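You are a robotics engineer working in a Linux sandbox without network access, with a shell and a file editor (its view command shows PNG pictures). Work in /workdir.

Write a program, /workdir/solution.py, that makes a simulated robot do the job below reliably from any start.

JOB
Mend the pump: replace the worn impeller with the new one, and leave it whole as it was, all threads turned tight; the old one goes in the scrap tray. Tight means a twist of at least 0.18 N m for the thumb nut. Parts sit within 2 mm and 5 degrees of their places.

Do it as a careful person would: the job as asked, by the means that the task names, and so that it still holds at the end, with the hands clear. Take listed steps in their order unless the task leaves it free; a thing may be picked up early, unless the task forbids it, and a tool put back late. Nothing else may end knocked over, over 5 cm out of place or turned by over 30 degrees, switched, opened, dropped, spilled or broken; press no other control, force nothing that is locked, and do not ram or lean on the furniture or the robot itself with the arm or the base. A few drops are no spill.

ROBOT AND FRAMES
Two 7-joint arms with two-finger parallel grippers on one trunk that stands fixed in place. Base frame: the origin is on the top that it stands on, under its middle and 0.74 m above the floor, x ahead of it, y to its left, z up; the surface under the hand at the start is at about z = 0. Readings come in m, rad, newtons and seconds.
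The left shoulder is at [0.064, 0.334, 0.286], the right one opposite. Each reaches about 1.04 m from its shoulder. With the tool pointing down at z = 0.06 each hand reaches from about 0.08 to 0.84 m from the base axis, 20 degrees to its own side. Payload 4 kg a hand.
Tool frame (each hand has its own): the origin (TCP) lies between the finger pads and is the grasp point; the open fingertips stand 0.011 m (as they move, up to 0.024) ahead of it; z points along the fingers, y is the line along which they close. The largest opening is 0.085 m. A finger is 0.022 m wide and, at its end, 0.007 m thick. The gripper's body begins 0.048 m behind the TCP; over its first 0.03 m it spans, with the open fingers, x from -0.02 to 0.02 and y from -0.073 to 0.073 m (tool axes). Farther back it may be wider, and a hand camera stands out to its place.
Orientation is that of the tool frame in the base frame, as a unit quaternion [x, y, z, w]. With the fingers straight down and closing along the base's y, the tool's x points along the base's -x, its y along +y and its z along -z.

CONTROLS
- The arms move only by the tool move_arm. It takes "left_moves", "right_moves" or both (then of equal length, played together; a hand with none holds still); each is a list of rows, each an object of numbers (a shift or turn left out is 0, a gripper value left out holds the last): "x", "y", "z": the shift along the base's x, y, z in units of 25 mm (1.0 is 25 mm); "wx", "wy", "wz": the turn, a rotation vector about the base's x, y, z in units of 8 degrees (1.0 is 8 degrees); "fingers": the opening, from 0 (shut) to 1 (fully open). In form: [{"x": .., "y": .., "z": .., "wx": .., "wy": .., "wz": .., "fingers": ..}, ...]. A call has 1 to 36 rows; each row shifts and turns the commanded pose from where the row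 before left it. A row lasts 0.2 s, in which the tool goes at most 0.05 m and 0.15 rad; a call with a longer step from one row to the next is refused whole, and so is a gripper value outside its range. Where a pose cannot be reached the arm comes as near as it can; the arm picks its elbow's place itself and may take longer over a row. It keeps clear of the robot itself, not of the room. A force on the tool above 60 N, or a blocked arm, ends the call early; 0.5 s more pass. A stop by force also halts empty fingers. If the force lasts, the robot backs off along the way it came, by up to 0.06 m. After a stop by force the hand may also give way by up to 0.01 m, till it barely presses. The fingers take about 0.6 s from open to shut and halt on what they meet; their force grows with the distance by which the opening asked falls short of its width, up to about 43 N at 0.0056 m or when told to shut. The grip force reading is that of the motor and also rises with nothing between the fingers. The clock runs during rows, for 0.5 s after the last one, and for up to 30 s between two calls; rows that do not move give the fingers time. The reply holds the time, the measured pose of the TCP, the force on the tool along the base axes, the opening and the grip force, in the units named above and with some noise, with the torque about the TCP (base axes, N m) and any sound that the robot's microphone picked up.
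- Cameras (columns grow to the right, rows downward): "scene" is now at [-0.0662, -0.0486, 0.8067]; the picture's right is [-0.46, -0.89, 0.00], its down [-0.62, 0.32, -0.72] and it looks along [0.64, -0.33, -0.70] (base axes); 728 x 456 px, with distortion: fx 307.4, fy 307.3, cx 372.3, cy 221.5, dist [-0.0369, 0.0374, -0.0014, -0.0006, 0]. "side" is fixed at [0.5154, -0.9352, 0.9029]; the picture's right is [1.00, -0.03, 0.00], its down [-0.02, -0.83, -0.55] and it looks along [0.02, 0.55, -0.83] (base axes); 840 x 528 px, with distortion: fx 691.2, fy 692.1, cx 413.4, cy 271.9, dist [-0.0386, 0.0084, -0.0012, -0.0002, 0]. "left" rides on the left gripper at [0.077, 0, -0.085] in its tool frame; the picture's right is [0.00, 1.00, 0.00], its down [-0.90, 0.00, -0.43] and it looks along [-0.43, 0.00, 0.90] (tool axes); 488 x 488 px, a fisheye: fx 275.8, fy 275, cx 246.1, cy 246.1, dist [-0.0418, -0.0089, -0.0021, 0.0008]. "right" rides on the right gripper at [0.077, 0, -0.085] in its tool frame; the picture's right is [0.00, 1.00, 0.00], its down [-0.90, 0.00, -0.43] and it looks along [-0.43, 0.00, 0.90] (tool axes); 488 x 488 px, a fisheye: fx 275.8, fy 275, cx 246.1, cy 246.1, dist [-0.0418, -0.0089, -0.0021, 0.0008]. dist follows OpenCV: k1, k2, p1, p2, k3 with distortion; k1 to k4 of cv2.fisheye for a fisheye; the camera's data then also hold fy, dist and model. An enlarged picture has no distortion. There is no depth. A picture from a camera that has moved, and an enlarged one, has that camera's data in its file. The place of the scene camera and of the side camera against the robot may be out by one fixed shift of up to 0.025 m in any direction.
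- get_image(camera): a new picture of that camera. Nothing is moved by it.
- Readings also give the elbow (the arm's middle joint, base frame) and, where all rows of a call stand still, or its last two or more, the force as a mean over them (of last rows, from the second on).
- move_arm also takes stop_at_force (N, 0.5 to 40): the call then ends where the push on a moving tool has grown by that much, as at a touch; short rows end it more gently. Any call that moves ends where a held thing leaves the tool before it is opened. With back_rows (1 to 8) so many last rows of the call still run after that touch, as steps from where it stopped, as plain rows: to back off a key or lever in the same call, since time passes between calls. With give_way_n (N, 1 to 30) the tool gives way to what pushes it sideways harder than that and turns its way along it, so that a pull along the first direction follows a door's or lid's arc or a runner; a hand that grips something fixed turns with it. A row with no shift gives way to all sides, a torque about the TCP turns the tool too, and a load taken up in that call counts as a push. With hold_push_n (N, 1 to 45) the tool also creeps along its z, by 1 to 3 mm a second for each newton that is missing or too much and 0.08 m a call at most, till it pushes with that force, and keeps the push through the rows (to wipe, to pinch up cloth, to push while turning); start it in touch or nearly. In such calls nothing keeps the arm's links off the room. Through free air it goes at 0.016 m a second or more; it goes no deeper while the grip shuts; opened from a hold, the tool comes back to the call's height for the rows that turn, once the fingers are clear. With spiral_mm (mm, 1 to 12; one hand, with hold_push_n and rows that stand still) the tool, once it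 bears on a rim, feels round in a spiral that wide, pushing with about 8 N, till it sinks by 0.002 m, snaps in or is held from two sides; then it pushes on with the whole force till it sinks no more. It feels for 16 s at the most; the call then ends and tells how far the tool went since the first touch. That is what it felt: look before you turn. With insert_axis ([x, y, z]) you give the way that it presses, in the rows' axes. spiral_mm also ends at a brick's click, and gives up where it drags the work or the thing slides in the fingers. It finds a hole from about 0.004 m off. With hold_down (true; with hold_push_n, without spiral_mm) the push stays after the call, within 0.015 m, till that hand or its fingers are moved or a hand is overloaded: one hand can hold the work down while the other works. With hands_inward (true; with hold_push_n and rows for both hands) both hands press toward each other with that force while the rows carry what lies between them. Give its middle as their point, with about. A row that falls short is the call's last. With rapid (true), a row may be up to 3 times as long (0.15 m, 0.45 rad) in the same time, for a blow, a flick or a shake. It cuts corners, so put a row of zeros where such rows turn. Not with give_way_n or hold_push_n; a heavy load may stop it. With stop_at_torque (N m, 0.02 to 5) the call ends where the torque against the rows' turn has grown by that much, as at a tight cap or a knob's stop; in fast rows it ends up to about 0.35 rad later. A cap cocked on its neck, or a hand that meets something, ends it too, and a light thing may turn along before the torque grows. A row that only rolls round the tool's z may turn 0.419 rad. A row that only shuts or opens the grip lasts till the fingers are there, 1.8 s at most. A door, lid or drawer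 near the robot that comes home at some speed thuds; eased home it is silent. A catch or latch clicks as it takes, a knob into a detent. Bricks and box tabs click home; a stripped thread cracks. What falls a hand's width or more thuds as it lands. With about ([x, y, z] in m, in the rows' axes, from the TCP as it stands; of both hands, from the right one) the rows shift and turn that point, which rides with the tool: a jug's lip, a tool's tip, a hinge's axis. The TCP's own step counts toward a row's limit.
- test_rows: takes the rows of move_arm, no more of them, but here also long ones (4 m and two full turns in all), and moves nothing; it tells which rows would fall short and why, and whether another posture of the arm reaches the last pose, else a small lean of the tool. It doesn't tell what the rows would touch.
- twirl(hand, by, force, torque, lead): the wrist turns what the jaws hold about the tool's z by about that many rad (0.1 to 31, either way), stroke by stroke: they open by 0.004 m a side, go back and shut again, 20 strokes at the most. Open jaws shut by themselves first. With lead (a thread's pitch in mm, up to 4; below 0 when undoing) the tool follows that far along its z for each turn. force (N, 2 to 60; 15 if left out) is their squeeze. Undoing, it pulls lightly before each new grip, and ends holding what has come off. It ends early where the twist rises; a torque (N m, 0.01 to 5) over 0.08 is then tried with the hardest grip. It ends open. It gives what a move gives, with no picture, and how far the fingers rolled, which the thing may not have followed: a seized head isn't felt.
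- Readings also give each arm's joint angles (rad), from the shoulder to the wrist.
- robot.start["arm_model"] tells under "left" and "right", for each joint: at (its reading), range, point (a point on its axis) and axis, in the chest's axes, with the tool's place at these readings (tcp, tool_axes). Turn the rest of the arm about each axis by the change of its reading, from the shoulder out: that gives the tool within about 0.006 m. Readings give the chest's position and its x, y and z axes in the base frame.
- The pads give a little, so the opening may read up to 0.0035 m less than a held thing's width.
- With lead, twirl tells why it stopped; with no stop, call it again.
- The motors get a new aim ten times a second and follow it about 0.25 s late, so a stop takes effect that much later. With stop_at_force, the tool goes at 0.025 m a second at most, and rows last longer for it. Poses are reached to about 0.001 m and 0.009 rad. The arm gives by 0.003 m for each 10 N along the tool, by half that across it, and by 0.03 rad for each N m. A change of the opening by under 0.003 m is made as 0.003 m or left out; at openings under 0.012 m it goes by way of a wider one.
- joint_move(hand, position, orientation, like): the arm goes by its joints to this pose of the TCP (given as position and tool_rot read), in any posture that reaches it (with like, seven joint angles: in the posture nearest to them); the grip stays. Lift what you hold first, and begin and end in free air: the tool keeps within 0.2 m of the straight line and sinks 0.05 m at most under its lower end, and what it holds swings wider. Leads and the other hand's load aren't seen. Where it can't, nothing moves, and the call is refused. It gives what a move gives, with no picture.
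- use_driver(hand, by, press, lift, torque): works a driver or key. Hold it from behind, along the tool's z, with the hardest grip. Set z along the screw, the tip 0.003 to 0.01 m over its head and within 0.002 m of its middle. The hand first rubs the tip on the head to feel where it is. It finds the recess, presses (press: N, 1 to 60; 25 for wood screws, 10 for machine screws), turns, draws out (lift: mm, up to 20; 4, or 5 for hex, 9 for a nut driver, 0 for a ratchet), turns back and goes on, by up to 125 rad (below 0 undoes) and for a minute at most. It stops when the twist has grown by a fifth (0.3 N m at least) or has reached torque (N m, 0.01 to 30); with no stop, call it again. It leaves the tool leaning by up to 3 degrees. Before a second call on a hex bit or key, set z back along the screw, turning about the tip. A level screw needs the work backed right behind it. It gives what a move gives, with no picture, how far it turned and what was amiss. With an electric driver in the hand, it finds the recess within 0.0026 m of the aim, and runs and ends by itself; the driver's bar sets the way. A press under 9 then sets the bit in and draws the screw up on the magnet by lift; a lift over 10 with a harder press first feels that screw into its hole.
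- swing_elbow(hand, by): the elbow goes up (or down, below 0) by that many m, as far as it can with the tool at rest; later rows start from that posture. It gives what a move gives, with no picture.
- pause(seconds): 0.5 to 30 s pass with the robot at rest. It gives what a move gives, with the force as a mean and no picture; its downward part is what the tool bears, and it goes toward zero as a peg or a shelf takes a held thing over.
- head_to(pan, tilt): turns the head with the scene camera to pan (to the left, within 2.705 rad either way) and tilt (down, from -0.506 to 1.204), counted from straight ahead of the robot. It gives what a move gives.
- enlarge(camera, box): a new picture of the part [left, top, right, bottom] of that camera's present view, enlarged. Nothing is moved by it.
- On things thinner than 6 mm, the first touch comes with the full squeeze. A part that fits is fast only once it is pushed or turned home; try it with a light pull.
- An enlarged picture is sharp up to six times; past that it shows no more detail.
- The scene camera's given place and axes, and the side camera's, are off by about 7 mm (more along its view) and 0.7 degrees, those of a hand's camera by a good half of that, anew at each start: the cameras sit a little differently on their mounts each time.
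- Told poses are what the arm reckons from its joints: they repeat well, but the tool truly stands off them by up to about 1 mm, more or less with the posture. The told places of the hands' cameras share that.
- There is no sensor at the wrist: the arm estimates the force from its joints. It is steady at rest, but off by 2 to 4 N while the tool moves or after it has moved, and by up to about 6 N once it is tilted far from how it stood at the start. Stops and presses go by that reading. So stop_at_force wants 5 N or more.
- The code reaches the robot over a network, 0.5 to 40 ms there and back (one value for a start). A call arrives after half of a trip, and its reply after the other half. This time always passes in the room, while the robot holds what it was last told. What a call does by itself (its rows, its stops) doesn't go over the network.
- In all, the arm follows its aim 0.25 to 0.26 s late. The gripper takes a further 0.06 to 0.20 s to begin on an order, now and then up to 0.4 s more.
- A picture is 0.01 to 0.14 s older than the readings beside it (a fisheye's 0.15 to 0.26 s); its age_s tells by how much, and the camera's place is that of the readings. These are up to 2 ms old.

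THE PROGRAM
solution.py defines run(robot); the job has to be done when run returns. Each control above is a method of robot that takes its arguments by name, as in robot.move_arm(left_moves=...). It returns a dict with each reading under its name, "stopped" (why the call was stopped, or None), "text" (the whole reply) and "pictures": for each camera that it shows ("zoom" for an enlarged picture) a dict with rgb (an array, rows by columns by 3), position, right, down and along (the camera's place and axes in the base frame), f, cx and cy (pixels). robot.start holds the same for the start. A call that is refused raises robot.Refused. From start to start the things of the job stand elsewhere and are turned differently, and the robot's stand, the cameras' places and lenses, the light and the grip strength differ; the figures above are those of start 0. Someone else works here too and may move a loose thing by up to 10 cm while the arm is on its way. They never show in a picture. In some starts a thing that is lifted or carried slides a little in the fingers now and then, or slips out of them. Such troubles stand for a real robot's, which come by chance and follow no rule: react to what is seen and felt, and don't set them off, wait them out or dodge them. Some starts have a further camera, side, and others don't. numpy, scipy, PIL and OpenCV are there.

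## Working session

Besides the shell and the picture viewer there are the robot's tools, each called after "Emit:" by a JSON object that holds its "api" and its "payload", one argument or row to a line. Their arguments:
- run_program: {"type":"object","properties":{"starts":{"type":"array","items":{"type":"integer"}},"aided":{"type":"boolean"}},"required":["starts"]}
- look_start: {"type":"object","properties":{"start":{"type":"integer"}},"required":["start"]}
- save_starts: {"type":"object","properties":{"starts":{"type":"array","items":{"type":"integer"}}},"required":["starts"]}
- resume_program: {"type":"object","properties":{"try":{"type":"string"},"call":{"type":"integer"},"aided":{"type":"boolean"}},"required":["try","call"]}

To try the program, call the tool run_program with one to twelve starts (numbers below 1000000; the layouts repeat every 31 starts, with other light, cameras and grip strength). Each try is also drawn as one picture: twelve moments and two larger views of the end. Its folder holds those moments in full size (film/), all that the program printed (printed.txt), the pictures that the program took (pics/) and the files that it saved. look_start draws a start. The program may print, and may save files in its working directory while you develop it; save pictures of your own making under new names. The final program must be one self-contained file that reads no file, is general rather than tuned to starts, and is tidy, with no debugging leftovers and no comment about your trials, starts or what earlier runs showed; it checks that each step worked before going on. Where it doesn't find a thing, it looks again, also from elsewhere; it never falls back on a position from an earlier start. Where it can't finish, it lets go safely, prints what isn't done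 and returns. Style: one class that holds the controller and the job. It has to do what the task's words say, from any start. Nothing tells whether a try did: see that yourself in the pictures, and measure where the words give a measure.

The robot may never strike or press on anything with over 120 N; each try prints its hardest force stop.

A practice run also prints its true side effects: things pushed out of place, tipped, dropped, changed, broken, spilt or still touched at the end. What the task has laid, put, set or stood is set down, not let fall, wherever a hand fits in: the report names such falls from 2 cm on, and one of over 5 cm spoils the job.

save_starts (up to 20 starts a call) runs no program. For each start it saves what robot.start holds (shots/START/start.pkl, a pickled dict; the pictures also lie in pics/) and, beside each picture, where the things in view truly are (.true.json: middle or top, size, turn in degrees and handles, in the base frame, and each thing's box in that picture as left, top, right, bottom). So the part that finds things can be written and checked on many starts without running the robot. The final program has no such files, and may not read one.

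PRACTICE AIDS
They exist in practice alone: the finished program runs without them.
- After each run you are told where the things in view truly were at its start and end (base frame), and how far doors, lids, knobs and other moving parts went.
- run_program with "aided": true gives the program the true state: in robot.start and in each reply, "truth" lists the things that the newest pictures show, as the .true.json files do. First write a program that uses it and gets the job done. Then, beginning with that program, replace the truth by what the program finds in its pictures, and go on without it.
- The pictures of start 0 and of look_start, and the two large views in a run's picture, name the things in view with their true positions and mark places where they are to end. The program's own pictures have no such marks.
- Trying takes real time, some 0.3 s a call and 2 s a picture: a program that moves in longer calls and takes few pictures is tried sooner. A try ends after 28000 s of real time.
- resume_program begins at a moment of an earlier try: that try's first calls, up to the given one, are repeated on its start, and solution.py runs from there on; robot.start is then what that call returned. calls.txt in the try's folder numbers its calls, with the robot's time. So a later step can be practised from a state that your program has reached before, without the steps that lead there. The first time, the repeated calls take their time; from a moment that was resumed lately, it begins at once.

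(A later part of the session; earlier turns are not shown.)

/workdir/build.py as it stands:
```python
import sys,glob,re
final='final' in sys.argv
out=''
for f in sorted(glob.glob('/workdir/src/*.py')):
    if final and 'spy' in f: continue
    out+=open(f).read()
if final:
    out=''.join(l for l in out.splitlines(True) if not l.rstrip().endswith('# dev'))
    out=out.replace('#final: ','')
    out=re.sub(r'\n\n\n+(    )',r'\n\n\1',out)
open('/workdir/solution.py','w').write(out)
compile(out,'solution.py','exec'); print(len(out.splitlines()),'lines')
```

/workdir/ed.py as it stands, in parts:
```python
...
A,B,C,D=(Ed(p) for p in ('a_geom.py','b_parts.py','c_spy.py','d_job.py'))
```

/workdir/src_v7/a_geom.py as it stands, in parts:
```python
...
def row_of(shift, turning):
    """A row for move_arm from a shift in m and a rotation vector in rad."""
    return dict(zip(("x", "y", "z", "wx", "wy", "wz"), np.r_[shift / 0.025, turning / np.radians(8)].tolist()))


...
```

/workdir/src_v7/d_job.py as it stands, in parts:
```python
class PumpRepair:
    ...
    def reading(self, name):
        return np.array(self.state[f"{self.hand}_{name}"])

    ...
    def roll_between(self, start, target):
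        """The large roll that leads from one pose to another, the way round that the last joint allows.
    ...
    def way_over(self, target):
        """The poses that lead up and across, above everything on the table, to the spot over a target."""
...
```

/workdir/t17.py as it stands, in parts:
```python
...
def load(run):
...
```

```bash
cd /workdir && cat > /tmp/e.py <<'EOF'
from ed import *
D('''    def roll_between(self, start, target):
        """The large roll that leads from one pose to another, the way round that the last joint allows.

        Near the table a small roll is never made the long way round.
        """''','''    def roll_between(self, start, target, rolled=0.0):
        """The large roll that leads from one pose to another, the way round that the last joint allows.

        `rolled` is the roll on the way to the first pose. Near the table a small roll is never made the long way round.
        """''')
D('''        wound = self.winding * self.reading("joint angles")[6]
''','''        wound = self.winding * self.reading("joint angles")[6] + rolled
''')
D('''        rows, pose = [], self.aim
        for goal in (*self.way_over(target), target):
            by = self.roll_between(pose, goal)
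''','''        rows, pose, rolled = [], self.aim, 0.0
        for goal in (*self.way_over(target), target):
            by = self.roll_between(pose, goal, rolled)
''')
D('''            pose = goal
        rows += [row_of(np.zeros(3), target''','''            pose, rolled = goal, rolled + by
        rows += [row_of(np.zeros(3), target''')
EOF
PYTHONPATH=. python3 /tmp/e.py && sed -n 108,124p src/d_job.py && cat src/c_spy.py && cat resume.txt 2>/dev/null; ls tries 2>/dev/null | tail; ls
```

```text
    def roll_between(self, start, target, rolled=0.0):
        """The large roll that leads from one pose to another, the way round that the last joint allows.

        `rolled` is the roll on the way to the first pose. Near the table a small roll is never made the long way round.
        """
        upright = swing(start[:3, 2], target[:3, 2]) @ start[:3, :3]
        short = -turn_of(upright.T @ target[:3, :3])[2]
        wound = self.winding * self.reading("joint angles")[6] + rolled
        wound += wrap(self.twist(start) - wound) / 2
        allowed = wrap(wound + self.twist(target) - self.twist(start)) - wound
        by = allowed + wrap(short - allowed)
        return 0.0 if abs(by if start[2, 3] > 0.17 else short) < 0.6 else by

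    def go(self, target, pace=0.03, **options):
        """Goes straight to a pose; a large roll comes first."""
        by = self.roll_between(self.aim, target)
        if by:


import sys, traceback, pickle, json, os
np.set_printoptions(suppress=True, linewidth=250)


class Spy:
    def __init__(self, robot):
        self.r, self.count, self.notes, self.start, self.Refused = robot, 0, [], robot.start, robot.Refused
        self.trace, self.out, self.hand, self.events = open("trace.txt", "w"), open("log.txt", "w"), "right", []

    def __getattr__(self, name):
        def call(**k):
            self.count += 1
            s = self.drop(k) if name == "move_arm" else None
            s = s or getattr(self.r, name)(**k)
            if "t" in s:
                h = self.hand
                rows = k.get(h + "_moves", [])
                print(self.count, name, len(rows), {a: round(b, 2) for a, b in rows[0].items() if abs(b) > .005 or a == "fingers"} if rows else "", "t", s["t"], s[h + "_position"], "F", s[h + "_ft_force"], "T", s[h + "_wrist_torque"], "w", s[h + "_gripper_width"], "gf", s[h + "_finger_force"], "q", s[h + "_joint angles"], [x for x in s["text"].split("\n") if x.startswith("heard")], (s["stopped"] or "")[:90], file=self.trace, flush=True)
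            return s
        return call

    def drop(self, k):
        job, key = self.__dict__.get("job"), self.hand + "_moves"
        if not job or not job.held or len(k) > 1 or self.drops < 1 or any("fingers" in r for r in k[key]): return None
        off = (job.tool() @ job.in_hand - job.seat(job.held))[:3, 3]
        if norm(off[:2]) < 5 * MM and off[2] < 0.012 or job.held.split()[-1] not in self.config["parts"]: return None
        if self.config.get("awkward"): return self.awkward(job, key) if job.tool()[2, 3] > 0.172 else None
        hits = np.flatnonzero(self.rng.random(len(k[key])) < self.config["rate"])
        if not len(hits): return None
        self.drops -= 1
        rows = [dict(r) for r in k[key][:hits[0] + 3]]
        rows[hits[0]]["fingers"] = (job.hold_width + 0.008) / 0.085
        self.r.move_arm(**{key: rows + [{}] * (hits[0] + 3 - len(rows))})
        s = self.r.move_arm(**{key: [{"fingers": 0}]})
        self.count += 1
        job.log("DROP", job.held)
        return dict(s, stopped="the held thing left the tool")

    def awkward(self, job, key):
        self.drops -= 1
        job.aim = job.tool()
        room, r, kind = job.room(), self.rng, PARTS[job.held]
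        for _ in range(400):
            base, half = [("tray", (.0595, .0445)), ("tray", (.0595, .0445)), ("pump", (.085, .055))][r.integers(3)]
            out = r.choice([1, 1, -1]) * (kind["radius"] + r.uniform(-.003, .004))
            p = np.array(half) * r.uniform(-.9, .9, 2); a = r.integers(2); p[a] = r.choice([-1, 1]) * (half[a] + out - .003 * (out < 0))
            spot = apply(job.place[base], [*p, 0])
            pose = pointing_down(spot + UP * (.03 + kind["grip"]), job.yaw + job.winding * r.uniform(-.5, 2))
            if job.in_reach(pose) and job.clearance(room, pose, job.hold_width) > .008 and distance(apply(pose @ job.in_hand, skin(kind["solids"])), job.bodies(job.held)).min() > .002: break
        job.travel(pose)
        self.r.move_arm(**{key: [{"fingers": (job.hold_width + 0.01) / 0.085}, {}]})
        self.r.move_arm(**{key: [{"z": .8}] * 2})
        s = self.r.move_arm(**{key: [{"fingers": 0}]})
        self.count += 2
        job.log("DROP", job.held + " " + base + (" in" if out < 0 else " out"))
        return dict(s, stopped="the held thing left the tool")

    def note(self, name, pic, solids, best, ground, others):
        if len(self.notes) > 250: return
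        im = (255 * np.clip(pic["rgb"][:, :, ::-1] / 255, 0, 1) ** .75).astype(np.uint8).copy()
        _, px, _, step = outline(pic, solids, best[0], others, ground)
        for q, st in zip(px, step):
            cv2.circle(im, tuple(np.round(q * 8).astype(int).tolist()), 8, (0, 255, 0) if norm(st) > .25 else (255, 0, 255), -1, cv2.LINE_AA, 3)
        cv2.putText(im, f"{name} {best[1]:.2f}", (5, 478), 0, .7, (0, 255, 255), 2)
        cv2.imwrite(f"f{self.count:04d}.jpg", im)
        self.notes.append(dict(n=self.count, name=name, pic=dict(pic, rgb=pic["rgb"].astype(np.float16)), solids=solids, best=best, ground=ground, others=others))

    def map(self, job):
        im = np.zeros((*job.free.shape, 3), np.uint8)
        im[job.free] = (0, 160, 0); im[job.foreign] = (0, 0, 200)
        im[np.isfinite(heights_of(job.bodies(), job.cells))] = (255, 255, 255)
        cv2.imwrite("map.png", cv2.resize(im[::-1, ::-1], None, fx=2, fy=2, interpolation=0))

    def truth(self, name):
        pass

    def keep(self, job, index):
        job.rest()
        self.job, self.config, self.rng = job, json.load(open("/workdir/drops.json")), np.random.default_rng()
        self.drops = self.config["per_step"]
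        print("=== STEP", index, "call", self.count, file=self.out)
        pickle.dump((index, self.count, {k: v for k, v in job.__dict__.items() if k != "robot"}), open(f"state{index}.pkl", "wb"))

    def restore(self, job):
        if self.start.get("t", 1) == 0:
            return 0
        index, self.count, saved = pickle.load(open(open("/workdir/resume.txt").read().strip(), "rb"))
        job.__dict__.update(saved)
        self.hand = job.hand
        job.state = self.r.pause(seconds=0.5); job.aim = job.tool()
        return index

    def save(self):
        pickle.dump(self.notes, open("notes.pkl", "wb"))
        print("; ".join(self.events))
/tmp/s49_2.pkl
a_geom_dimfit.py
base.py
build.py
cam.py
dev.py
dimfit.py
dims.json
drops.json
ed.py
exp_head.py
final_solution.py
lg.sh
lg2.sh
lst.py
mm.py
models_dev.py
mont.py
pics
probe.py
resume.txt
runs
shots
solution.py
src
src_v1
src_v2
src_v3
src_v4
src_v5
src_v6
src_v7
start0
t1.py
t10.py
t11.py
t12.py
t13.py
t14.py
t15.py
t16.py
t17.py
t18.py
t19.py
t2.py
t20.py
t21.py
t22.py
t23.py
t24.py
t25.py
t26.py
t3.py
t4.py
t5.py
t6.py
t7.py
t8.py
t9.py
tr.sh
v
```

```bash
cd /workdir && ls runs | tail -20 && cat lg2.sh && ls runs/053_start26 | head -30 && grep -n "STEP\|DROP\|LEANING\|HITCH" runs/053_start26/log.txt | cut -c1-150 | head -40
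```

```text
049_start5
049_start7
050_start22
051_start2
052_start11
052_start13
052_start14
052_start2
052_start21
052_start24
052_start27
052_start28
052_start3
052_start7
053_start16
053_start20
053_start26
053_start29
053_start4
053_start9
#!/bin/bash
awk -v a=$2 -v b=$3 '{n=substr($2,2)+0} $2~/^#/ && n>=a && n<=b' runs/$1/log.txt | grep -v " pull \| light \| press \| followed" | sed -E 's/^ *[0-9.]+ //; s/ F \[[^]]*\]//; s/\[([0-9.]+, ){3,}[0-9.]+\]/[..]/; s/  +/ /g' | cut -c1-${4:-200}
calls.txt
f0039.jpg
f0132.jpg
f0140.jpg
f0148.jpg
f0233.jpg
f0241.jpg
f0249.jpg
f0266.jpg
f0270.jpg
f0285.jpg
f0293.jpg
f0300.jpg
f0316.jpg
f0318.jpg
f0324.jpg
f0331.jpg
f0341.jpg
f0343.jpg
f0364.jpg
f0371.jpg
f0383.jpg
f0385.jpg
f0391.jpg
f0393.jpg
f0410.jpg
f0418.jpg
f0424.jpg
f0446.jpg
f0454.jpg
9:=== STEP 0 call 30
23:=== STEP 1 call 141
34:=== STEP 2 call 242
43: 384.5 #262 DROP housing | [ 592.8 -454.8  192.8] yaw 45 F [ 2.6  2.7 -1.8] w 28.1 j7 -1.686 el [ 0.35 -0.27  0.58] 
58:=== STEP 3 call 294
73:=== STEP 4 call 325
94:=== STEP 5 call 365
98: 512.4 #379 DROP housing | [ 550.  -223.6  211.4] yaw 15 F [ 0.1  1.4 -1.1] w 28.1 j7 -2.555 el [ 0.26 -0.13  0.6 ] 
107: 539.5 #395 LEANING housing 0.06 0.0 12.0 8424 | [ 568.7 -332.4  212.6] yaw 45 F [ 0.7  1.3 -1.3] w 85.1 j7 -1.902 el [ 0.3  -0.21  0.61] 
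121: 579.6 #434 LEANING housing 0.06 0.0 12.0 8424 | [ 560.9 -210.9  212.8] yaw 45 F [ 0.3  1.  -0.3] w 85.1 j7 -2.32 el [ 0.26 -0.21  0.63] 
135: 623.3 #470 LEANING housing 0.06 0.0 12.0 8424 | [ 560.2 -211.3  212.4] yaw 45 F [-0.4  2.6 -0.1] w 85.1 j7 -2.307 el [ 0.27 -0.2   0.63] 
149: 668.4 #506 LEANING housing 0.06 0.0 12.0 8424 | [ 559.8 -210.3  213.3] yaw 45 F [ 1.4  2.2 -0.1] w 85.1 j7 -2.316 el [ 0.26 -0.2   0.63] 
163: 713.8 #542 LEANING housing 0.06 0.0 12.0 8424 | [ 561.2 -211.2  213.3] yaw 45 F [0.4 1.3 1.4] w 85.1 j7 -2.302 el [ 0.26 -0.2   0.63] 
177: 761.1 #578 LEANING housing 0.06 0.0 12.0 8424 | [ 560.2 -212.9  212.5] yaw 45 F [-0.1  1.2 -1.5] w 85.1 j7 -2.293 el [ 0.26 -0.2   0.63] 
191: 807.3 #614 LEANING housing 0.06 0.0 12.0 8424 | [ 560.5 -211.6  212.1] yaw 45 F [-0.1  1.9 -1.6] w 85.1 j7 -2.29 el [ 0.26 -0.2   0.63] 
205: 852.6 #650 LEANING housing 0.06 0.0 12.0 8424 | [ 560.6 -211.5  213. ] yaw 45 F [ 0.7  2.2 -1.2] w 85.1 j7 -2.292 el [ 0.26 -0.2   0.63] 
219: 897.7 #686 LEANING housing 0.06 0.0 12.0 8424 | [ 561.3 -210.7  212.9] yaw 45 F [-0.3  2.6  0.5] w 85.1 j7 -2.293 el [ 0.26 -0.2   0.63] 
233: 943.3 #722 LEANING housing 0.06 0.0 12.0 8424 | [ 560.9 -210.7  212.5] yaw 45 F [ 1.   3.  -0.9] w 85.1 j7 -2.29 el [ 0.27 -0.2   0.63] 
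247: 988.9 #758 LEANING housing 0.06 0.0 12.0 8424 | [ 559.9 -210.8  212.2] yaw 45 F [0.2 1.  0. ] w 85.1 j7 -2.292 el [ 0.26 -0.2   0.63] 
261:1035.3 #794 LEANING housing 0.06 0.0 12.0 8424 | [ 559.9 -210.2  213.1] yaw 45 F [ 0.5  1.8 -0.3] w 85.1 j7 -2.293 el [ 0.26 -0.2   0.63] 
275:1081.8 #830 LEANING housing 0.06 0.0 12.0 8424 | [ 560.9 -211.7  213. ] yaw 45 F [ 0.8  0.9 -0.6] w 85.1 j7 -2.288 el [ 0.26 -0.2   0.63] 
289:1128.2 #866 LEANING housing 0.06 0.0 12.0 8424 | [ 561.8 -211.9  211.8] yaw 44 F [ 0.   1.5 -0.1] w 85.1 j7 -2.29 el [ 0.27 -0.2   0.63] 
303:1174.4 #902 LEANING housing 0.06 0.0 12.0 8424 | [ 561.1 -211.5  213. ] yaw 45 F [ 0.   2.6 -0.7] w 85.1 j7 -2.285 el [ 0.26 -0.2   0.63] 
317:1222.1 #938 LEANING housing 0.06 0.0 12.0 8424 | [ 561.3 -211.2  212.9] yaw 45 F [-0.3  1.2 -1.7] w 85.1 j7 -2.29 el [ 0.27 -0.2   0.63] 
324:1257.4 #958 HITCH the housing could not be picked up | [ 565.  -191.8   95.5] yaw 75 F [-1.5  1.6 -1.3] w 69.7 j7 -1.798 el [ 0.31 -0.19  0.59] 
332:1270.0 #975 LEANING housing 0.06 0.0 12.0 8424 | [ 559.4 -211.2  212.1] yaw 45 F [ 1.2  2.4 -1.7] w 85.1 j7 -2.286 el [ 0.26 -0.2   0.63] 
346:1316.8 #1011 LEANING housing 0.06 0.0 12.0 8424 | [ 559.4 -212.2  213.1] yaw 45 F [0.6 3.5 0.6] w 85.1 j7 -2.285 el [ 0.26 -0.2   0.63] 
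360:1362.5 #1047 LEANING housing 0.06 0.0 12.0 8424 | [ 560. -213.  213.] yaw 45 F [ 0.8  2.  -1. ] w 85.1 j7 -2.281 el [ 0.26 -0.2   0.63] 
374:1407.9 #1083 LEANING housing 0.06 0.0 12.0 8424 | [ 560.2 -210.9  212.1] yaw 45 F [-0.1  1.7 -1.4] w 85.1 j7 -2.286 el [ 0.26 -0.2   0.63] 
388:1453.2 #1119 LEANING housing 0.06 0.0 12.0 8424 | [ 560.9 -211.6  213.8] yaw 45 F [ 0.7  2.2 -1.2] w 85.1 j7 -2.283 el [ 0.27 -0.19  0.63] 
402:1497.6 #1155 LEANING housing 0.06 0.0 12.0 8424 | [ 560.3 -211.1  213.4] yaw 45 F [-0.8  3.2 -0.9] w 85.1 j7 -2.288 el [ 0.26 -0.2   0.63] 
416:1543.0 #1191 LEANING housing 0.06 0.0 12.0 8424 | [ 560.1 -211.4  213.3] yaw 45 F [-0.2  3.3 -1. ] w 85.1 j7 -2.292 el [ 0.26 -0.2   0.63] 
430:1589.3 #1227 LEANING housing 0.06 0.0 12.0 8424 | [ 560.7 -211.4  213.4] yaw 45 F [2.7 2.5 0.6] w 85.1 j7 -2.29 el [ 0.26 -0.2   0.63] 
444:1634.3 #1263 LEANING housing 0.06 0.0 12.0 8424 | [ 559.1 -211.   213.3] yaw 45 F [ 0.2  1.8 -2.2] w 85.1 j7 -2.288 el [ 0.26 -0.19  0.63] 
458:1680.5 #1299 LEANING housing 0.06 0.0 12.0 8424 | [ 560.4 -210.3  212.6] yaw 45 F [0.8 1.8 0.5] w 85.1 j7 -2.283 el [ 0.26 -0.2   0.63] 
472:1726.4 #1335 LEANING housing 0.06 0.0 12.0 8424 | [ 560.8 -210.2  211.8] yaw 45 F [ 0.5  2.4 -1.8] w 85.1 j7 -2.281 el [ 0.26 -0.2   0.63] 
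486:1770.5 #1371 LEANING housing 0.06 0.0 12.0 8424 | [ 561.3 -210.9  212. ] yaw 45 F [ 0.   2.  -0.7] w 85.1 j7 -2.283 el [ 0.26 -0.19  0.63] 
500:1814.7 #1407 LEANING housing 0.06 0.0 12.0 8424 | [ 561.5 -211.   212.5] yaw 44 F [-0.8  1.3 -2. ] w 85.1 j7 -2.288 el [ 0.27 -0.2   0.63] 
514:1859.7 #1443 LEANING housing 0.06 0.0 12.0 8424 | [ 560.7 -211.1  211.9] yaw 45 F [-0.5  3.2  0.2] w 85.1 j7 -2.29 el [ 0.26 -0.19  0.63] 
528:1903.8 #1479 LEANING housing 0.06 0.0 12.0 8424 | [ 561.2 -210.2  213.6] yaw 45 F [-0.9  1.3  0.3] w 85.1 j7 -2.292 el [ 0.26 -0.19  0.63] 
```

```bash
cd /workdir && sed -n 94,136p runs/053_start26/log.txt | cut -c1-260; sed -n 360,400p runs/053_start26/calls.txt | cut -c1-140; ls runs/053_start26/*.pkl
```

```text
=== STEP 5 call 365
 495.9 #365 grasp housing 0 115.19 | [ 594.  -453.8  161.6] yaw 45 F [-0.2  1.8 -0.4] w 25.3 j7 -1.682 el [ 0.36 -0.27  0.57] 
 503.3 #371 sight housing [[-195.2  131.4    0.2] tilt 0.1 yaw -29.5] 0.95 [0.95] | [ 549.9 -222.8  105.8] yaw 15 F [1.7 2.  0.6] w 42.3 j7 -2.461 el [ 0.3  -0.11  0.56] 
 508.8 #375 grip housing | [ 549.9 -222.7   60.6] yaw 15 F [-0.2  2.1  1.2] w 28.1 j7 -2.412 el [ 0.31 -0.11  0.54] 
 512.4 #379 DROP housing | [ 550.  -223.6  211.4] yaw 15 F [ 0.1  1.4 -1.1] w 28.1 j7 -2.555 el [ 0.26 -0.13  0.6 ] 
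 515.5 #379    . | [ 575.8 -357.9  211. ] yaw 33 F [-0.3  1.3 -1.2] w 0.0 j7 -2.059 el [ 0.31 -0.21  0.6 ] the held thing left the tool
 515.5 #379 SLIP housing [[-81.1  54.2 150.6] tilt 0.4 yaw -12.4] | [ 575.8 -357.9  211. ] yaw 33 F [-0.3  1.3 -1.2] w 0.0 j7 -2.059 el [ 0.31 -0.21  0.6 ] the held thing left the tool
 518.6 #383 sight housing [[-101.1   93.3   50.7] tilt 128.1 yaw -136.6] 0.75 [0.1, 0.75, 0.26, 0.31, 0.3, 0.22, 0.0, 0.19, 0.25] | [ 575.7 -357.7  241.2] yaw 33 F [ 2.1  1.6 -0.6] w 38.9 j7 -2.075 el [ 0.31 -0.21  0.61] 
 527.0 #385 sight first nut [[-152.8   24.2    0.5] tilt 0.0 yaw -11.7] 0.97 [0.97] | [ 575.7 -357.7  241.3] yaw 33 F [ 2.   1.7 -0.7] w 38.9 j7 -2.075 el [ 0.31 -0.21  0.61] 
 527.0 #385 grasp housing 4 8.79 | [ 575.7 -357.7  241.3] yaw 33 F [ 2.   1.7 -0.7] w 38.9 j7 -2.075 el [ 0.31 -0.21  0.61] 
 531.8 #391 sight housing [[-101.3   92.8   50.7] tilt 128.1 yaw -136.7] 0.78 [0.77, 0.78, 0.0, 0.0, 0.25, 0.24, 0.26, 0.21, 0.2] | [ 568.7 -332.4  212.6] yaw 45 F [ 0.9  1.6 -1.4] w 85.1 j7 -1.902 el [ 0.3  -0.21  0.61] 
 539.5 #393 sight first nut [[-152.9   23.6    0.8] tilt 0.1 yaw -11.6] 0.94 [0.94] | [ 568.7 -332.4  212.6] yaw 45 F [ 0.7  1.3 -1.3] w 85.1 j7 -1.902 el [ 0.3  -0.21  0.61] 
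 539.5 #394 test [38.06, 0.0] every row is in reach | [ 568.7 -332.4  212.6] yaw 45 F [ 0.7  1.3 -1.3] w 85.1 j7 -1.902 el [ 0.3  -0.21  0.61] 
 539.5 #395 LEANING housing 0.06 0.0 12.0 8424 | [ 568.7 -332.4  212.6] yaw 45 F [ 0.7  1.3 -1.3] w 85.1 j7 -1.902 el [ 0.3  -0.21  0.61] 
 550.8 #401 grip housing | [ 583.8 -320.2   52.3] yaw 38 F [1.8 1.7 0.2] w 56.8 j7 -1.897 el [ 0.36 -0.18  0.54] 
 551.7 #403 test [74.72, 0.0] every row is in reach | [ 583.2 -320.6   72.2] yaw 38 F [ 0.9  1.7 -1.7] w 56.8 j7 -1.915 el [ 0.36 -0.18  0.55] 
 559.1 #410 held housing [-5.24, 0.0, 1.62] -> [-5.29, 0.03, 1.59] [45.17, 0.02] 0.95 | [ 566.4 -190.3  142.3] yaw 75 F [ 0.8  1.4 -0.1] w 56.8 j7 -1.868 el [ 0.3  -0.21  0.61] 
 560.4 #412 under 568 0 | [ 566.4 -190.3  142.3] yaw 75 F [1.  1.7 0. ] w 56.8 j7 -1.868 el [ 0.3  -0.21  0.61] 
 565.2 #414 touch [-0.18, 0.61, 0.14] | [ 566.3 -190.4   52.3] yaw 75 F [1.6 3.4 0.9] w 56.8 j7 -1.819 el [ 0.33 -0.19  0.57] stopped in row 13 (right hand): the force on the tool changed by as much as
 568.4 #418 sight housing [[-208.6  170.8   50.2] tilt 126.4 yaw -100.4] 0.73 [0.73, 0.73, 0.42, 0.0, 0.35, 0.2, 0.73, 0.73, 0.0] | [ 566.  -190.5   97.1] yaw 75 F [ 0.3  1.2 -2.1] w 69.7 j7 -1.841 el [ 0.31 -0.2   0.6 ] 
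 568.4 #418 grasp housing 0 60.73 | [ 566.  -190.5   97.1] yaw 75 F [ 0.3  1.2 -2.1] w 69.7 j7 -1.841 el [ 0.31 -0.2   0.6 ] 
 579.6 #424 sight housing [[-209.3  171.6   50.6] tilt 128.0 yaw -99.8] 0.81 [0.8, 0.81, 0.48, 0.38, 0.27, 0.0, 0.0, 0.2, 0.0] | [ 560.9 -210.9  212.8] yaw 45 F [ 0.3  1.  -0.3] w 85.1 j7 -2.32 el [ 0.26 -0.21  0.63] 
 579.6 #425 test [-105.02, 36.0] right hand would fall short: row 10, 11 (row 10: joint 7 at its end (1 is at the shoulder); short by 0.0 m and 1.379 rad; another posture of the arm r | [ 560.9 -210.9  212.8] yaw 45 F [ 0.3  1.  -0.3] w 85.1 j7 -2.32 el [ 0.26
 579.6 #427 test [-105.02, 36.0] right hand would fall short: row 10, 11 (row 10: joint 6, 7 at its end (1 is at the shoulder); short by 0.001 m and 1.379 rad; another posture of the  | [ 560.9 -210.9  212.8] yaw 45 F [ 0.3  1.  -0.3] w 85.1 j7 -2.32 el [ 0.26
 579.6 #429 test [-105.02, 36.0] right hand would fall short: row 10, 11 (row 10: joint 7 at its end (1 is at the shoulder); short by 0.001 m and 1.379 rad; another posture of the arm | [ 560.9 -210.9  212.8] yaw 45 F [ 0.3  1.  -0.3] w 85.1 j7 -2.32 el [ 0.26
 579.6 #431 test [-105.02, 36.0] right hand would fall short: row 10, 11 (row 10: joint 6, 7 at its end (1 is at the shoulder); short by 0.001 m and 1.379 rad; another posture of the  | [ 560.9 -210.9  212.8] yaw 45 F [ 0.3  1.  -0.3] w 85.1 j7 -2.32 el [ 0.26
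 579.6 #433 test [74.98, 0.0] every row is in reach | [ 560.9 -210.9  212.8] yaw 45 F [ 0.3  1.  -0.3] w 85.1 j7 -2.32 el [ 0.26 -0.21  0.63] 
 579.6 #434 LEANING housing 0.06 0.0 12.0 8424 | [ 560.9 -210.9  212.8] yaw 45 F [ 0.3  1.  -0.3] w 85.1 j7 -2.32 el [ 0.26 -0.21  0.63] 
 599.4 #440 grip housing | [ 566.6 -190.5   52.6] yaw 75 F [-1.1  2.2  2.4] w 56.8 j7 -1.806 el [ 0.33 -0.19  0.57] 
 600.3 #442 test [74.72, 0.0] every row is in reach | [ 566.4 -190.2   72.7] yaw 75 F [ 0.5  1.9 -0.4] w 56.8 j7 -1.817 el [ 0.32 -0.19  0.58] 
 602.7 #446 held housing [-5.88, -0.0, 2.02] -> [-5.74, -0.15, 1.62] [45.28, 0.27] 0.93 | [ 566.  -192.3  142.1] yaw 75 F [ 1.6  0.6 -2.1] w 56.8 j7 -1.857 el [ 0.29 -0.21  0.61] 
 604.0 #448 under 560 0 | [ 566.  -192.3  142.2] yaw 75 F [ 1.6  0.6 -2.1] w 56.8 j7 -1.857 el [ 0.29 -0.21  0.61] 
 608.7 #450 touch [0.36, -0.83, 0.76] | [ 566.7 -192.2   52.9] yaw 75 F [ 0.3  2.8 -0.3] w 56.8 j7 -1.806 el [ 0.33 -0.19  0.57] stopped in row 13 (right hand): the force on the tool changed by as much as
 611.8 #454 sight housing [[-207.4  170.    50.1] tilt 126.5 yaw -101.2] 0.77 [0.77, 0.76, 0.44, 0.0, 0.76, 0.0, 0.0, 0.31, 0.77] | [ 566.2 -191.8   97.7] yaw 75 F [-1.   1.8 -1. ] w 68.8 j7 -1.831 el [ 0.31 -0.2   0.59] 
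 611.8 #454 grasp housing 0 59.94 | [ 566.2 -191.8   97.7] yaw 75 F [-1.   1.8 -1. ] w 68.8 j7 -1.831 el [ 0.31 -0.2   0.59] 
 623.3 #460 sight housing [[-207.8  170.7   50.5] tilt 127.9 yaw -100.3] 0.81 [0.8, 0.81, 0.8, 0.36, 0.24, 0.0, 0.2, 0.0, 0.0] | [ 560.2 -211.3  212.4] yaw 45 F [-0.4  2.6 -0.1] w 85.1 j7 -2.307 el [ 0.27 -0.2   0.63] 
 623.3 #461 test [-105.54, 36.0] right hand would fall short: row 10, 11 (row 10: joint 6, 7 at its end (1 is at the shoulder); short by 0.001 m and 1.361 rad; another posture of the  | [ 560.2 -211.3  212.4] yaw 45 F [-0.4  2.6 -0.1] w 85.1 j7 -2.307 el [ 0.2
 623.3 #463 test [-105.54, 36.0] right hand would fall short: row 10, 11 (row 10: joint 7 at its end (1 is at the shoulder); short by 0.0 m and 1.361 rad; another posture of the arm r | [ 560.2 -211.3  212.4] yaw 45 F [-0.4  2.6 -0.1] w 85.1 j7 -2.307 el [ 0.2
 623.3 #465 test [-105.54, 36.0] right hand would fall short: row 10, 11 (row 10: joint 7 at its end (1 is at the shoulder); short by 0.0 m and 1.361 rad; another posture of the arm r | [ 560.2 -211.3  212.4] yaw 45 F [-0.4  2.6 -0.1] w 85.1 j7 -2.307 el [ 0.2
 623.3 #467 test [-105.54, 36.0] right hand would fall short: row 10, 11 (row 10: joint 7 at its end (1 is at the shoulder); short by 0.001 m and 1.379 rad; another posture of the arm | [ 560.2 -211.3  212.4] yaw 45 F [-0.4  2.6 -0.1] w 85.1 j7 -2.307 el [ 0.2
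 623.3 #469 test [74.46, 0.0] every row is in reach | [ 560.2 -211.3  212.4] yaw 45 F [-0.4  2.6 -0.1] w 85.1 j7 -2.307 el [ 0.27 -0.2   0.63] 
 623.3 #470 LEANING housing 0.06 0.0 12.0 8424 | [ 560.2 -211.3  212.4] yaw 45 F [-0.4  2.6 -0.1] w 85.1 j7 -2.307 el [ 0.27 -0.2   0.63] 
 643.5 #476 grip housing | [ 566.2 -191.4   52.1] yaw 74 F [ 0.2  2.7 -0.7] w 56.8 j7 -1.81 el [ 0.33 -0.19  0.57] 
360 490.8 s move_arm
361 492.3 s move_arm
362 493.4 s move_arm
363 494.4 s pause
364 494.5 s enlarge
365 495.9 s pause
366 496.7 s move_arm
367 499.3 s move_arm
368 501.2 s move_arm
369 502.3 s move_arm
370 503.3 s pause
371 503.4 s enlarge
372 504.4 s move_arm
373 505.6 s move_arm
374 507.5 s move_arm
375 508.8 s move_arm
376 509.7 s move_arm
377 512.4 s move_arm
378 514.4 s move_arm
379 515.5 s move_arm
380 516.6 s move_arm
381 517.6 s move_arm
382 518.6 s pause
383 518.6 s enlarge
384 527.0 s pause
385 527.0 s enlarge
386 528.0 s move_arm
387 528.9 s move_arm
388 529.6 s move_arm
389 530.7 s move_arm
390 531.8 s pause
391 531.8 s enlarge
392 539.5 s pause
393 539.5 s enlarge
394 542.0 s test_rows
395 542.1 s test_rows
396 542.8 s move_arm
397 543.9 s move_arm
398 544.8 s move_arm
399 545.9 s move_arm
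400 549.2 s move_arm
runs/053_start26/notes.pkl
runs/053_start26/state0.pkl
runs/053_start26/state1.pkl
runs/053_start26/state2.pkl
runs/053_start26/state3.pkl
runs/053_start26/state4.pkl
runs/053_start26/state5.pkl
```

```bash
cd /workdir && cat > /tmp/mk.py <<'EOF'
import pickle,sys
run,st,n,name=sys.argv[1],sys.argv[2],int(sys.argv[3]),sys.argv[4]
index,count,saved=pickle.load(open(f'runs/{run}/state{st}.pkl','rb'))
notes=pickle.load(open(f'runs/{run}/notes.pkl','rb'))
for x in notes:
    if x['n']==n and x['name']==name:
        saved['place'][name]=x['best'][0]; print(x['best'])
pickle.dump((index,n,saved),open('/tmp/s_res.pkl','wb'))
EOF
python3 /tmp/mk.py 053_start26 5 418 housing && echo /tmp/s_res.pkl > resume.txt && echo '{"per_step":0,"rate":0.0,"parts":[]}' > drops.json && python3 build.py && ls -la solution.py
```

```text
(array([[-0.49736832,  0.84002828, -0.21674233,  0.56783581],
       [ 0.61084056,  0.16168819, -0.77506822, -0.18585449],
       [-0.61603455, -0.51788938, -0.59354193,  0.05015656],
       [ 0.        ,  0.        ,  0.        ,  1.        ]]), np.float64(0.7304484506657175))
1796 lines
-rw-r--r-- 1 agent agent 92488 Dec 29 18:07 solution.py
```

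Emit:
{"api": "resume_program", "payload": {
  "try": "053_start26",
  "call": 418,
  "aided": true
}}

```text
start 26: the program ran to its end; ended at 791 s after 138 calls; force stops 0; side effects: pressed on wall front with the arm or base; picture: runs/054_start26/film.png
truly, at the start (base frame, m): pump gasket middle [0.593, -0.453, 0.074], turned -45.0 degrees; pump housing middle [0.605, -0.442, 0.107], turned -45.0 degrees; new impeller middle [0.416, -0.371, 0.013], turned 134.0 degrees; thumb nut middle [0.549, -0.427, 0.116], turned -45.0 degrees; thumb nut middle [0.619, -0.498, 0.116], turned -45.0 degrees; scrap tray top [0.768, -0.555, 0.004], turned -76.0 degrees
truly, at the end (base frame, m): pump gasket middle [0.593, -0.453, 0.074], turned -45.0 degrees; pump housing middle [0.535, -0.224, 0.022], turned -52.0 degrees; new impeller middle [0.593, -0.453, 0.093], turned 134.0 degrees; thumb nut middle [0.502, -0.328, 0.007], turned 108.0 degrees; thumb nut middle [0.658, -0.603, 0.007], turned -60.0 degrees; worn impeller middle [0.751, -0.533, 0.017], turned -46.0 degrees; scrap tray top [0.769, -0.555, 0.004], turned -76.0 degrees; pump leaflet middle [0.884, -0.349, 0.133], turned -41.0 degrees
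Stopped: the arm does not get where it has to go. Not done: put back the housing, screw on the first nut, screw on the second nut, tighten the first nut, tighten the second nut
#427 LEANING housing; #462 LEANING housing; #465 SHORT; #467 SHORT; #468 HITCH the arm does not get where it has to go; #479 LEANING housing; #482 SHORT; #484 SHORT; #485 HITCH the arm does not get where it has to go; #496 LEANING housing; #499 SHORT; #501 SHORT; #502 HITCH the arm does not get where it has to go; #513 LEANING housing; #516 SHORT; #518 SHORT; #519 HITCH the arm does not get where it has to go; #530 LEANING housing; #533 SHORT; #535 SHORT; #536 HITCH the arm does not get where it has to go; #547 LEANING housing; #550 SHORT; #552 SHORT; #553 HITCH the arm does not get where it has to go
```

```bash
cd /workdir && cut -c1-300 runs/054_start26/log.txt | head -50
```

```text
=== STEP 5 call 419
 570.5 #419 grasp housing 0 60.73 | [ 565.9 -190.4   97.2] yaw 75 F [ 0.2  1.2 -2. ] w 69.7 j7 -1.841 el [ 0.31 -0.2   0.6 ] 
 576.1 #425 sight housing [[-209.6  171.5   50.6] tilt 128.0 yaw -99.9] 0.82 [0.81, 0.82, 0.81, 0.35, 0.25, 0.0, 0.0, 0.27, 0.33] | [ 560.9 -211.   212.8] yaw 45 F [ 0.1  2.7 -0.9] w 85.1 j7 -2.318 el [ 0.26 -0.21  0.63] 
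 576.1 #426 test [-105.11, 36.0] every row is in reach | [ 560.9 -211.   212.8] yaw 45 F [ 0.1  2.7 -0.9] w 85.1 j7 -2.318 el [ 0.26 -0.21  0.63] 
 576.1 #427 LEANING housing 0.03 36.0 12.0 8424 | [ 560.9 -211.   212.8] yaw 45 F [ 0.1  2.7 -0.9] w 85.1 j7 -2.318 el [ 0.26 -0.21  0.63] 
 595.8 #431 ELBOW | [ 542.9 -277.6  178. ] yaw -105 F [ 1.7  2.4 -1.8] w 85.1 j7 1.895 el [ 0.26 -0.45  0.64] 
 603.0 #435 grip housing | [ 553.2 -237.1   26.9] yaw -105 F [ 1.2 -0.5 -1.1] w 27.6 j7 2.08 el [ 0.35 -0.49  0.54] 
 603.9 #437 test [74.72, 36.0] every row is in reach | [ 552.9 -237.    47.4] yaw -105 F [ 1.9  0.5 -3.4] w 27.6 j7 2.044 el [ 0.34 -0.48  0.56] 
 615.4 #444 held housing [57.95, 0.0, 12.71] -> [56.1, 0.49, 12.83] [-57.29, -0.19] 0.7 | [ 555.9 -195.4  116.3] yaw 75 F [-0.5  2.7  1.4] w 27.6 j7 -2.157 el [ 0.32 -0.08  0.5 ] 
 616.9 #446 under 26 0 | [ 555.8 -195.5  116.3] yaw 75 F [-0.6  2.9  1.3] w 27.6 j7 -2.157 el [ 0.32 -0.08  0.5 ] 
 621.5 #448 touch [-0.36, -0.85, -0.96] | [ 556.4 -196.8   27. ] yaw 75 F [-0.4  3.   2.3] w 27.6 j7 -2.323 el [ 0.36 -0.09  0.46] stopped in row 13 (right hand): the force on the tool changed by as much as
 624.8 #452 sight housing [[-182.8  109.1   49.9] tilt 126.4 yaw 79.1] 0.68 [0.68, 0.68, 0.32, 0.39, 0.68, 0.0, 0.31, 0.24, 0.29, 0.73] | [ 562.5 -171.3   63.1] yaw 75 F [ 0.3  0.6 -0.2] w 39.6 j7 -2.316 el [ 0.35 -0.09  0.47] 
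 624.8 #452 grasp housing 0 92.73 | [ 562.5 -171.3   63.1] yaw 75 F [ 0.3  0.6 -0.2] w 39.6 j7 -2.316 el [ 0.35 -0.09  0.47] 
 648.3 #458 sight housing [[-183.9  109.7   50.8] tilt 128.4 yaw 79.1] 0.75 [0.71, 0.75, 0.29, 0.32, 0.0, 0.26, 0.0, 0.23, 0.19] | [ 549.3 -223.   212.6] yaw 45 F [ 2.1  2.3 -2.8] w 85.1 j7 -2.375 el [ 0.26 -0.23  0.64] 
 656.7 #460 sight first nut [[-153.7   23.     0.4] tilt 0.0 yaw -11.3] 0.83 [0.83] | [ 549.3 -223.   212.6] yaw 45 F [ 2.2  2.1 -2.7] w 85.1 j7 -2.375 el [ 0.26 -0.23  0.64] 
 656.7 #461 test [74.0, 54.0] every row is in reach | [ 549.3 -223.   212.6] yaw 45 F [ 2.2  2.1 -2.7] w 85.1 j7 -2.375 el [ 0.26 -0.23  0.64] 
 656.7 #462 LEANING housing 0.03 54.0 12.0 8424 | [ 549.3 -223.   212.6] yaw 45 F [ 2.2  2.1 -2.7] w 85.1 j7 -2.375 el [ 0.26 -0.23  0.64] 
 664.1 #465    . | [ 560.7 -156.2   82.5] yaw 73 F [0.2 2.  1.1] w 85.1 j7 -2.466 el [ 0.39 -0.09  0.39] stopped in row 4 (right hand): the arm was blocked (forearm on something ou
 664.1 #465 SHORT [9.56, 9.22, -17.32] [-0.01, 0.02, 0.0] | [ 560.7 -156.2   82.5] yaw 73 F [0.2 2.  1.1] w 85.1 j7 -2.466 el [ 0.39 -0.09  0.39] stopped in row 4 (right hand): the arm was blocked (forearm on something ou
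 665.0 #466 ELBOW | [ 560.9 -156.    82.3] yaw 74 F [0.2 1.9 1.1] w 85.1 j7 -2.466 el [ 0.39 -0.09  0.38] 
 666.5 #467    . | [ 563.6 -149.6   72.9] yaw 74 F [-1.6  1.2  1.8] w 85.1 j7 -2.417 el [ 0.4  -0.09  0.35] stopped in row 1 (right hand): the arm was blocked (forearm on something ou
 666.5 #467 SHORT [6.66, 2.62, -7.72] [-0.0, -0.01, 0.0] | [ 563.6 -149.6   72.9] yaw 74 F [-1.6  1.2  1.8] w 85.1 j7 -2.417 el [ 0.4  -0.09  0.35] stopped in row 1 (right hand): the arm was blocked (forearm on something ou
 667.3 #468 ELBOW | [ 563.3 -150.    72.8] yaw 74 F [-1.5  1.1  1.7] w 85.1 j7 -2.419 el [ 0.39 -0.09  0.35] 
 667.3 #468 HITCH the arm does not get where it has to go | [ 563.3 -150.    72.8] yaw 74 F [-1.5  1.1  1.7] w 85.1 j7 -2.419 el [ 0.39 -0.09  0.35] 
 668.4 #469 grasp housing 0 91.94 | [ 563.7 -149.8  103.2] yaw 74 F [-1.4  2.3  1.6] w 85.1 j7 -2.391 el [ 0.39 -0.09  0.37] 
 674.1 #475 sight housing [[-184.   109.5   50.8] tilt 128.4 yaw 79.3] 0.75 [0.74, 0.75, 0.27, 0.26, 0.0, 0.23, 0.28, 0.0, 0.2] | [ 549.4 -221.8  212.6] yaw 45 F [1.  2.1 0.5] w 85.1 j7 -2.608 el [ 0.27 -0.3   0.65] 
 681.3 #477 sight first nut [[-153.9   22.8    0.6] tilt 0.1 yaw 18.6] 0.89 [0.89] | [ 549.4 -221.8  212.6] yaw 45 F [0.9 2.1 0.7] w 85.1 j7 -2.608 el [ 0.27 -0.3   0.65] 
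 681.3 #478 test [74.09, 54.0] every row is in reach | [ 549.4 -221.8  212.6] yaw 45 F [0.9 2.1 0.7] w 85.1 j7 -2.608 el [ 0.27 -0.3   0.65] 
 681.3 #479 LEANING housing 0.03 54.0 12.0 8424 | [ 549.4 -221.8  212.6] yaw 45 F [0.9 2.1 0.7] w 85.1 j7 -2.608 el [ 0.27 -0.3   0.65] 
 688.2 #482    . | [ 560.3 -156.6   85.1] yaw 73 F [-0.6  2.1  3.4] w 85.1 j7 -2.466 el [ 0.39 -0.09  0.39] stopped in row 4 (right hand): the arm was blocked (forearm on something ou
 688.2 #482 SHORT [9.51, 9.59, -19.94] [-0.0, 0.02, 0.0] | [ 560.3 -156.6   85.1] yaw 73 F [-0.6  2.1  3.4] w 85.1 j7 -2.466 el [ 0.39 -0.09  0.39] stopped in row 4 (right hand): the arm was blocked (forearm on something ou
 689.0 #483 ELBOW | [ 560.3 -156.6   85. ] yaw 73 F [-0.7  2.   3.4] w 85.1 j7 -2.466 el [ 0.39 -0.09  0.38] 
 691.1 #484    . | [ 556.6 -157.8   73.5] yaw 74 F [-0.5  3.   2.3] w 85.1 j7 -2.456 el [ 0.39 -0.09  0.38] stopped in row 1 (right hand): the arm was blocked (forearm on something ou
 691.1 #484 SHORT [13.21, 10.79, -8.34] [-0.0, -0.01, 0.0] | [ 556.6 -157.8   73.5] yaw 74 F [-0.5  3.   2.3] w 85.1 j7 -2.456 el [ 0.39 -0.09  0.38] stopped in row 1 (right hand): the arm was blocked (forearm on something ou
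 691.9 #485 ELBOW | [ 556.7 -157.9   73.4] yaw 74 F [-0.7  2.8  2.3] w 85.1 j7 -2.456 el [ 0.39 -0.09  0.38] 
 691.9 #485 HITCH the arm does not get where it has to go | [ 556.7 -157.9   73.4] yaw 74 F [-0.7  2.8  2.3] w 85.1 j7 -2.456 el [ 0.39 -0.09  0.38] 
 692.9 #486 grasp housing 0 91.94 | [ 556.8 -157.2  103.9] yaw 74 F [-0.6  2.9  1.7] w 85.1 j7 -2.429 el [ 0.39 -0.09  0.4 ] 
 698.7 #492 sight housing [[-184.2  109.4   50.8] tilt 128.4 yaw 79.3] 0.77 [0.77, 0.77, 0.29, 0.32, 0.0, 0.0, 0.29, 0.21, 0.21] | [ 549.2 -222.3  213. ] yaw 45 F [0.9 2.2 0.5] w 85.1 j7 -2.597 el [ 0.27 -0.29  0.65] 
 707.0 #494 sight first nut [[-154.    22.7    0.7] tilt 0.1 yaw 18.6] 0.87 [0.87] | [ 549.2 -222.3  213. ] yaw 45 F [1.  2.4 0.6] w 85.1 j7 -2.597 el [ 0.27 -0.29  0.65] 
 707.0 #495 test [74.08, 54.0] every row is in reach | [ 549.2 -222.3  213. ] yaw 45 F [1.  2.4 0.6] w 85.1 j7 -2.597 el [ 0.27 -0.29  0.65] 
 707.0 #496 LEANING housing 0.03 54.0 12.0 8424 | [ 549.2 -222.3  213. ] yaw 45 F [1.  2.4 0.6] w 85.1 j7 -2.597 el [ 0.27 -0.29  0.65] 
 713.6 #499    . | [ 560.4 -156.    78.7] yaw 74 F [0.3 3.1 1.4] w 85.1 j7 -2.459 el [ 0.39 -0.08  0.38] stopped in row 4 (right hand): the arm was blocked (forearm on something ou
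 713.6 #499 SHORT [9.24, 9.05, -13.5] [-0.0, 0.02, -0.0] | [ 560.4 -156.    78.7] yaw 74 F [0.3 3.1 1.4] w 85.1 j7 -2.459 el [ 0.39 -0.08  0.38] stopped in row 4 (right hand): the arm was blocked (forearm on something ou
 714.4 #500 ELBOW | [ 560.6 -156.    78.6] yaw 74 F [0.2 2.9 1.2] w 85.1 j7 -2.457 el [ 0.39 -0.08  0.38] 
 716.5 #501    . | [ 557.5 -157.7   70.9] yaw 74 F [0.1 4.  4.2] w 85.1 j7 -2.449 el [ 0.39 -0.08  0.37] stopped in row 1 (right hand): the arm was blocked (forearm on something ou
 716.5 #501 SHORT [12.14, 10.75, -5.7] [-0.0, -0.0, 0.0] | [ 557.5 -157.7   70.9] yaw 74 F [0.1 4.  4.2] w 85.1 j7 -2.449 el [ 0.39 -0.08  0.37] stopped in row 1 (right hand): the arm was blocked (forearm on something ou
 717.3 #502 ELBOW | [ 557.6 -157.7   70.9] yaw 74 F [0.  3.8 4.2] w 85.1 j7 -2.449 el [ 0.39 -0.08  0.37] 
 717.3 #502 HITCH the arm does not get where it has to go | [ 557.6 -157.7   70.9] yaw 74 F [0.  3.8 4.2] w 85.1 j7 -2.449 el [ 0.39 -0.08  0.37] 
 718.2 #503 grasp housing 0 91.94 | [ 557.4 -157.9  101.1] yaw 74 F [-0.9  2.   2. ] w 85.1 j7 -2.424 el [ 0.39 -0.09  0.39] 
 724.0 #509 sight housing [[-184.3  109.5   50.8] tilt 128.4 yaw 79.3] 0.73 [0.73, 0.73, 0.28, 0.33, 0.0, 0.0, 0.27, 0.21, 0.0] | [ 548.4 -222.5  213.3] yaw 45 F [ 0.3  2.  -0.2] w 85.1 j7 -2.581 el [ 0.27 -0.29  0.65] 
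```

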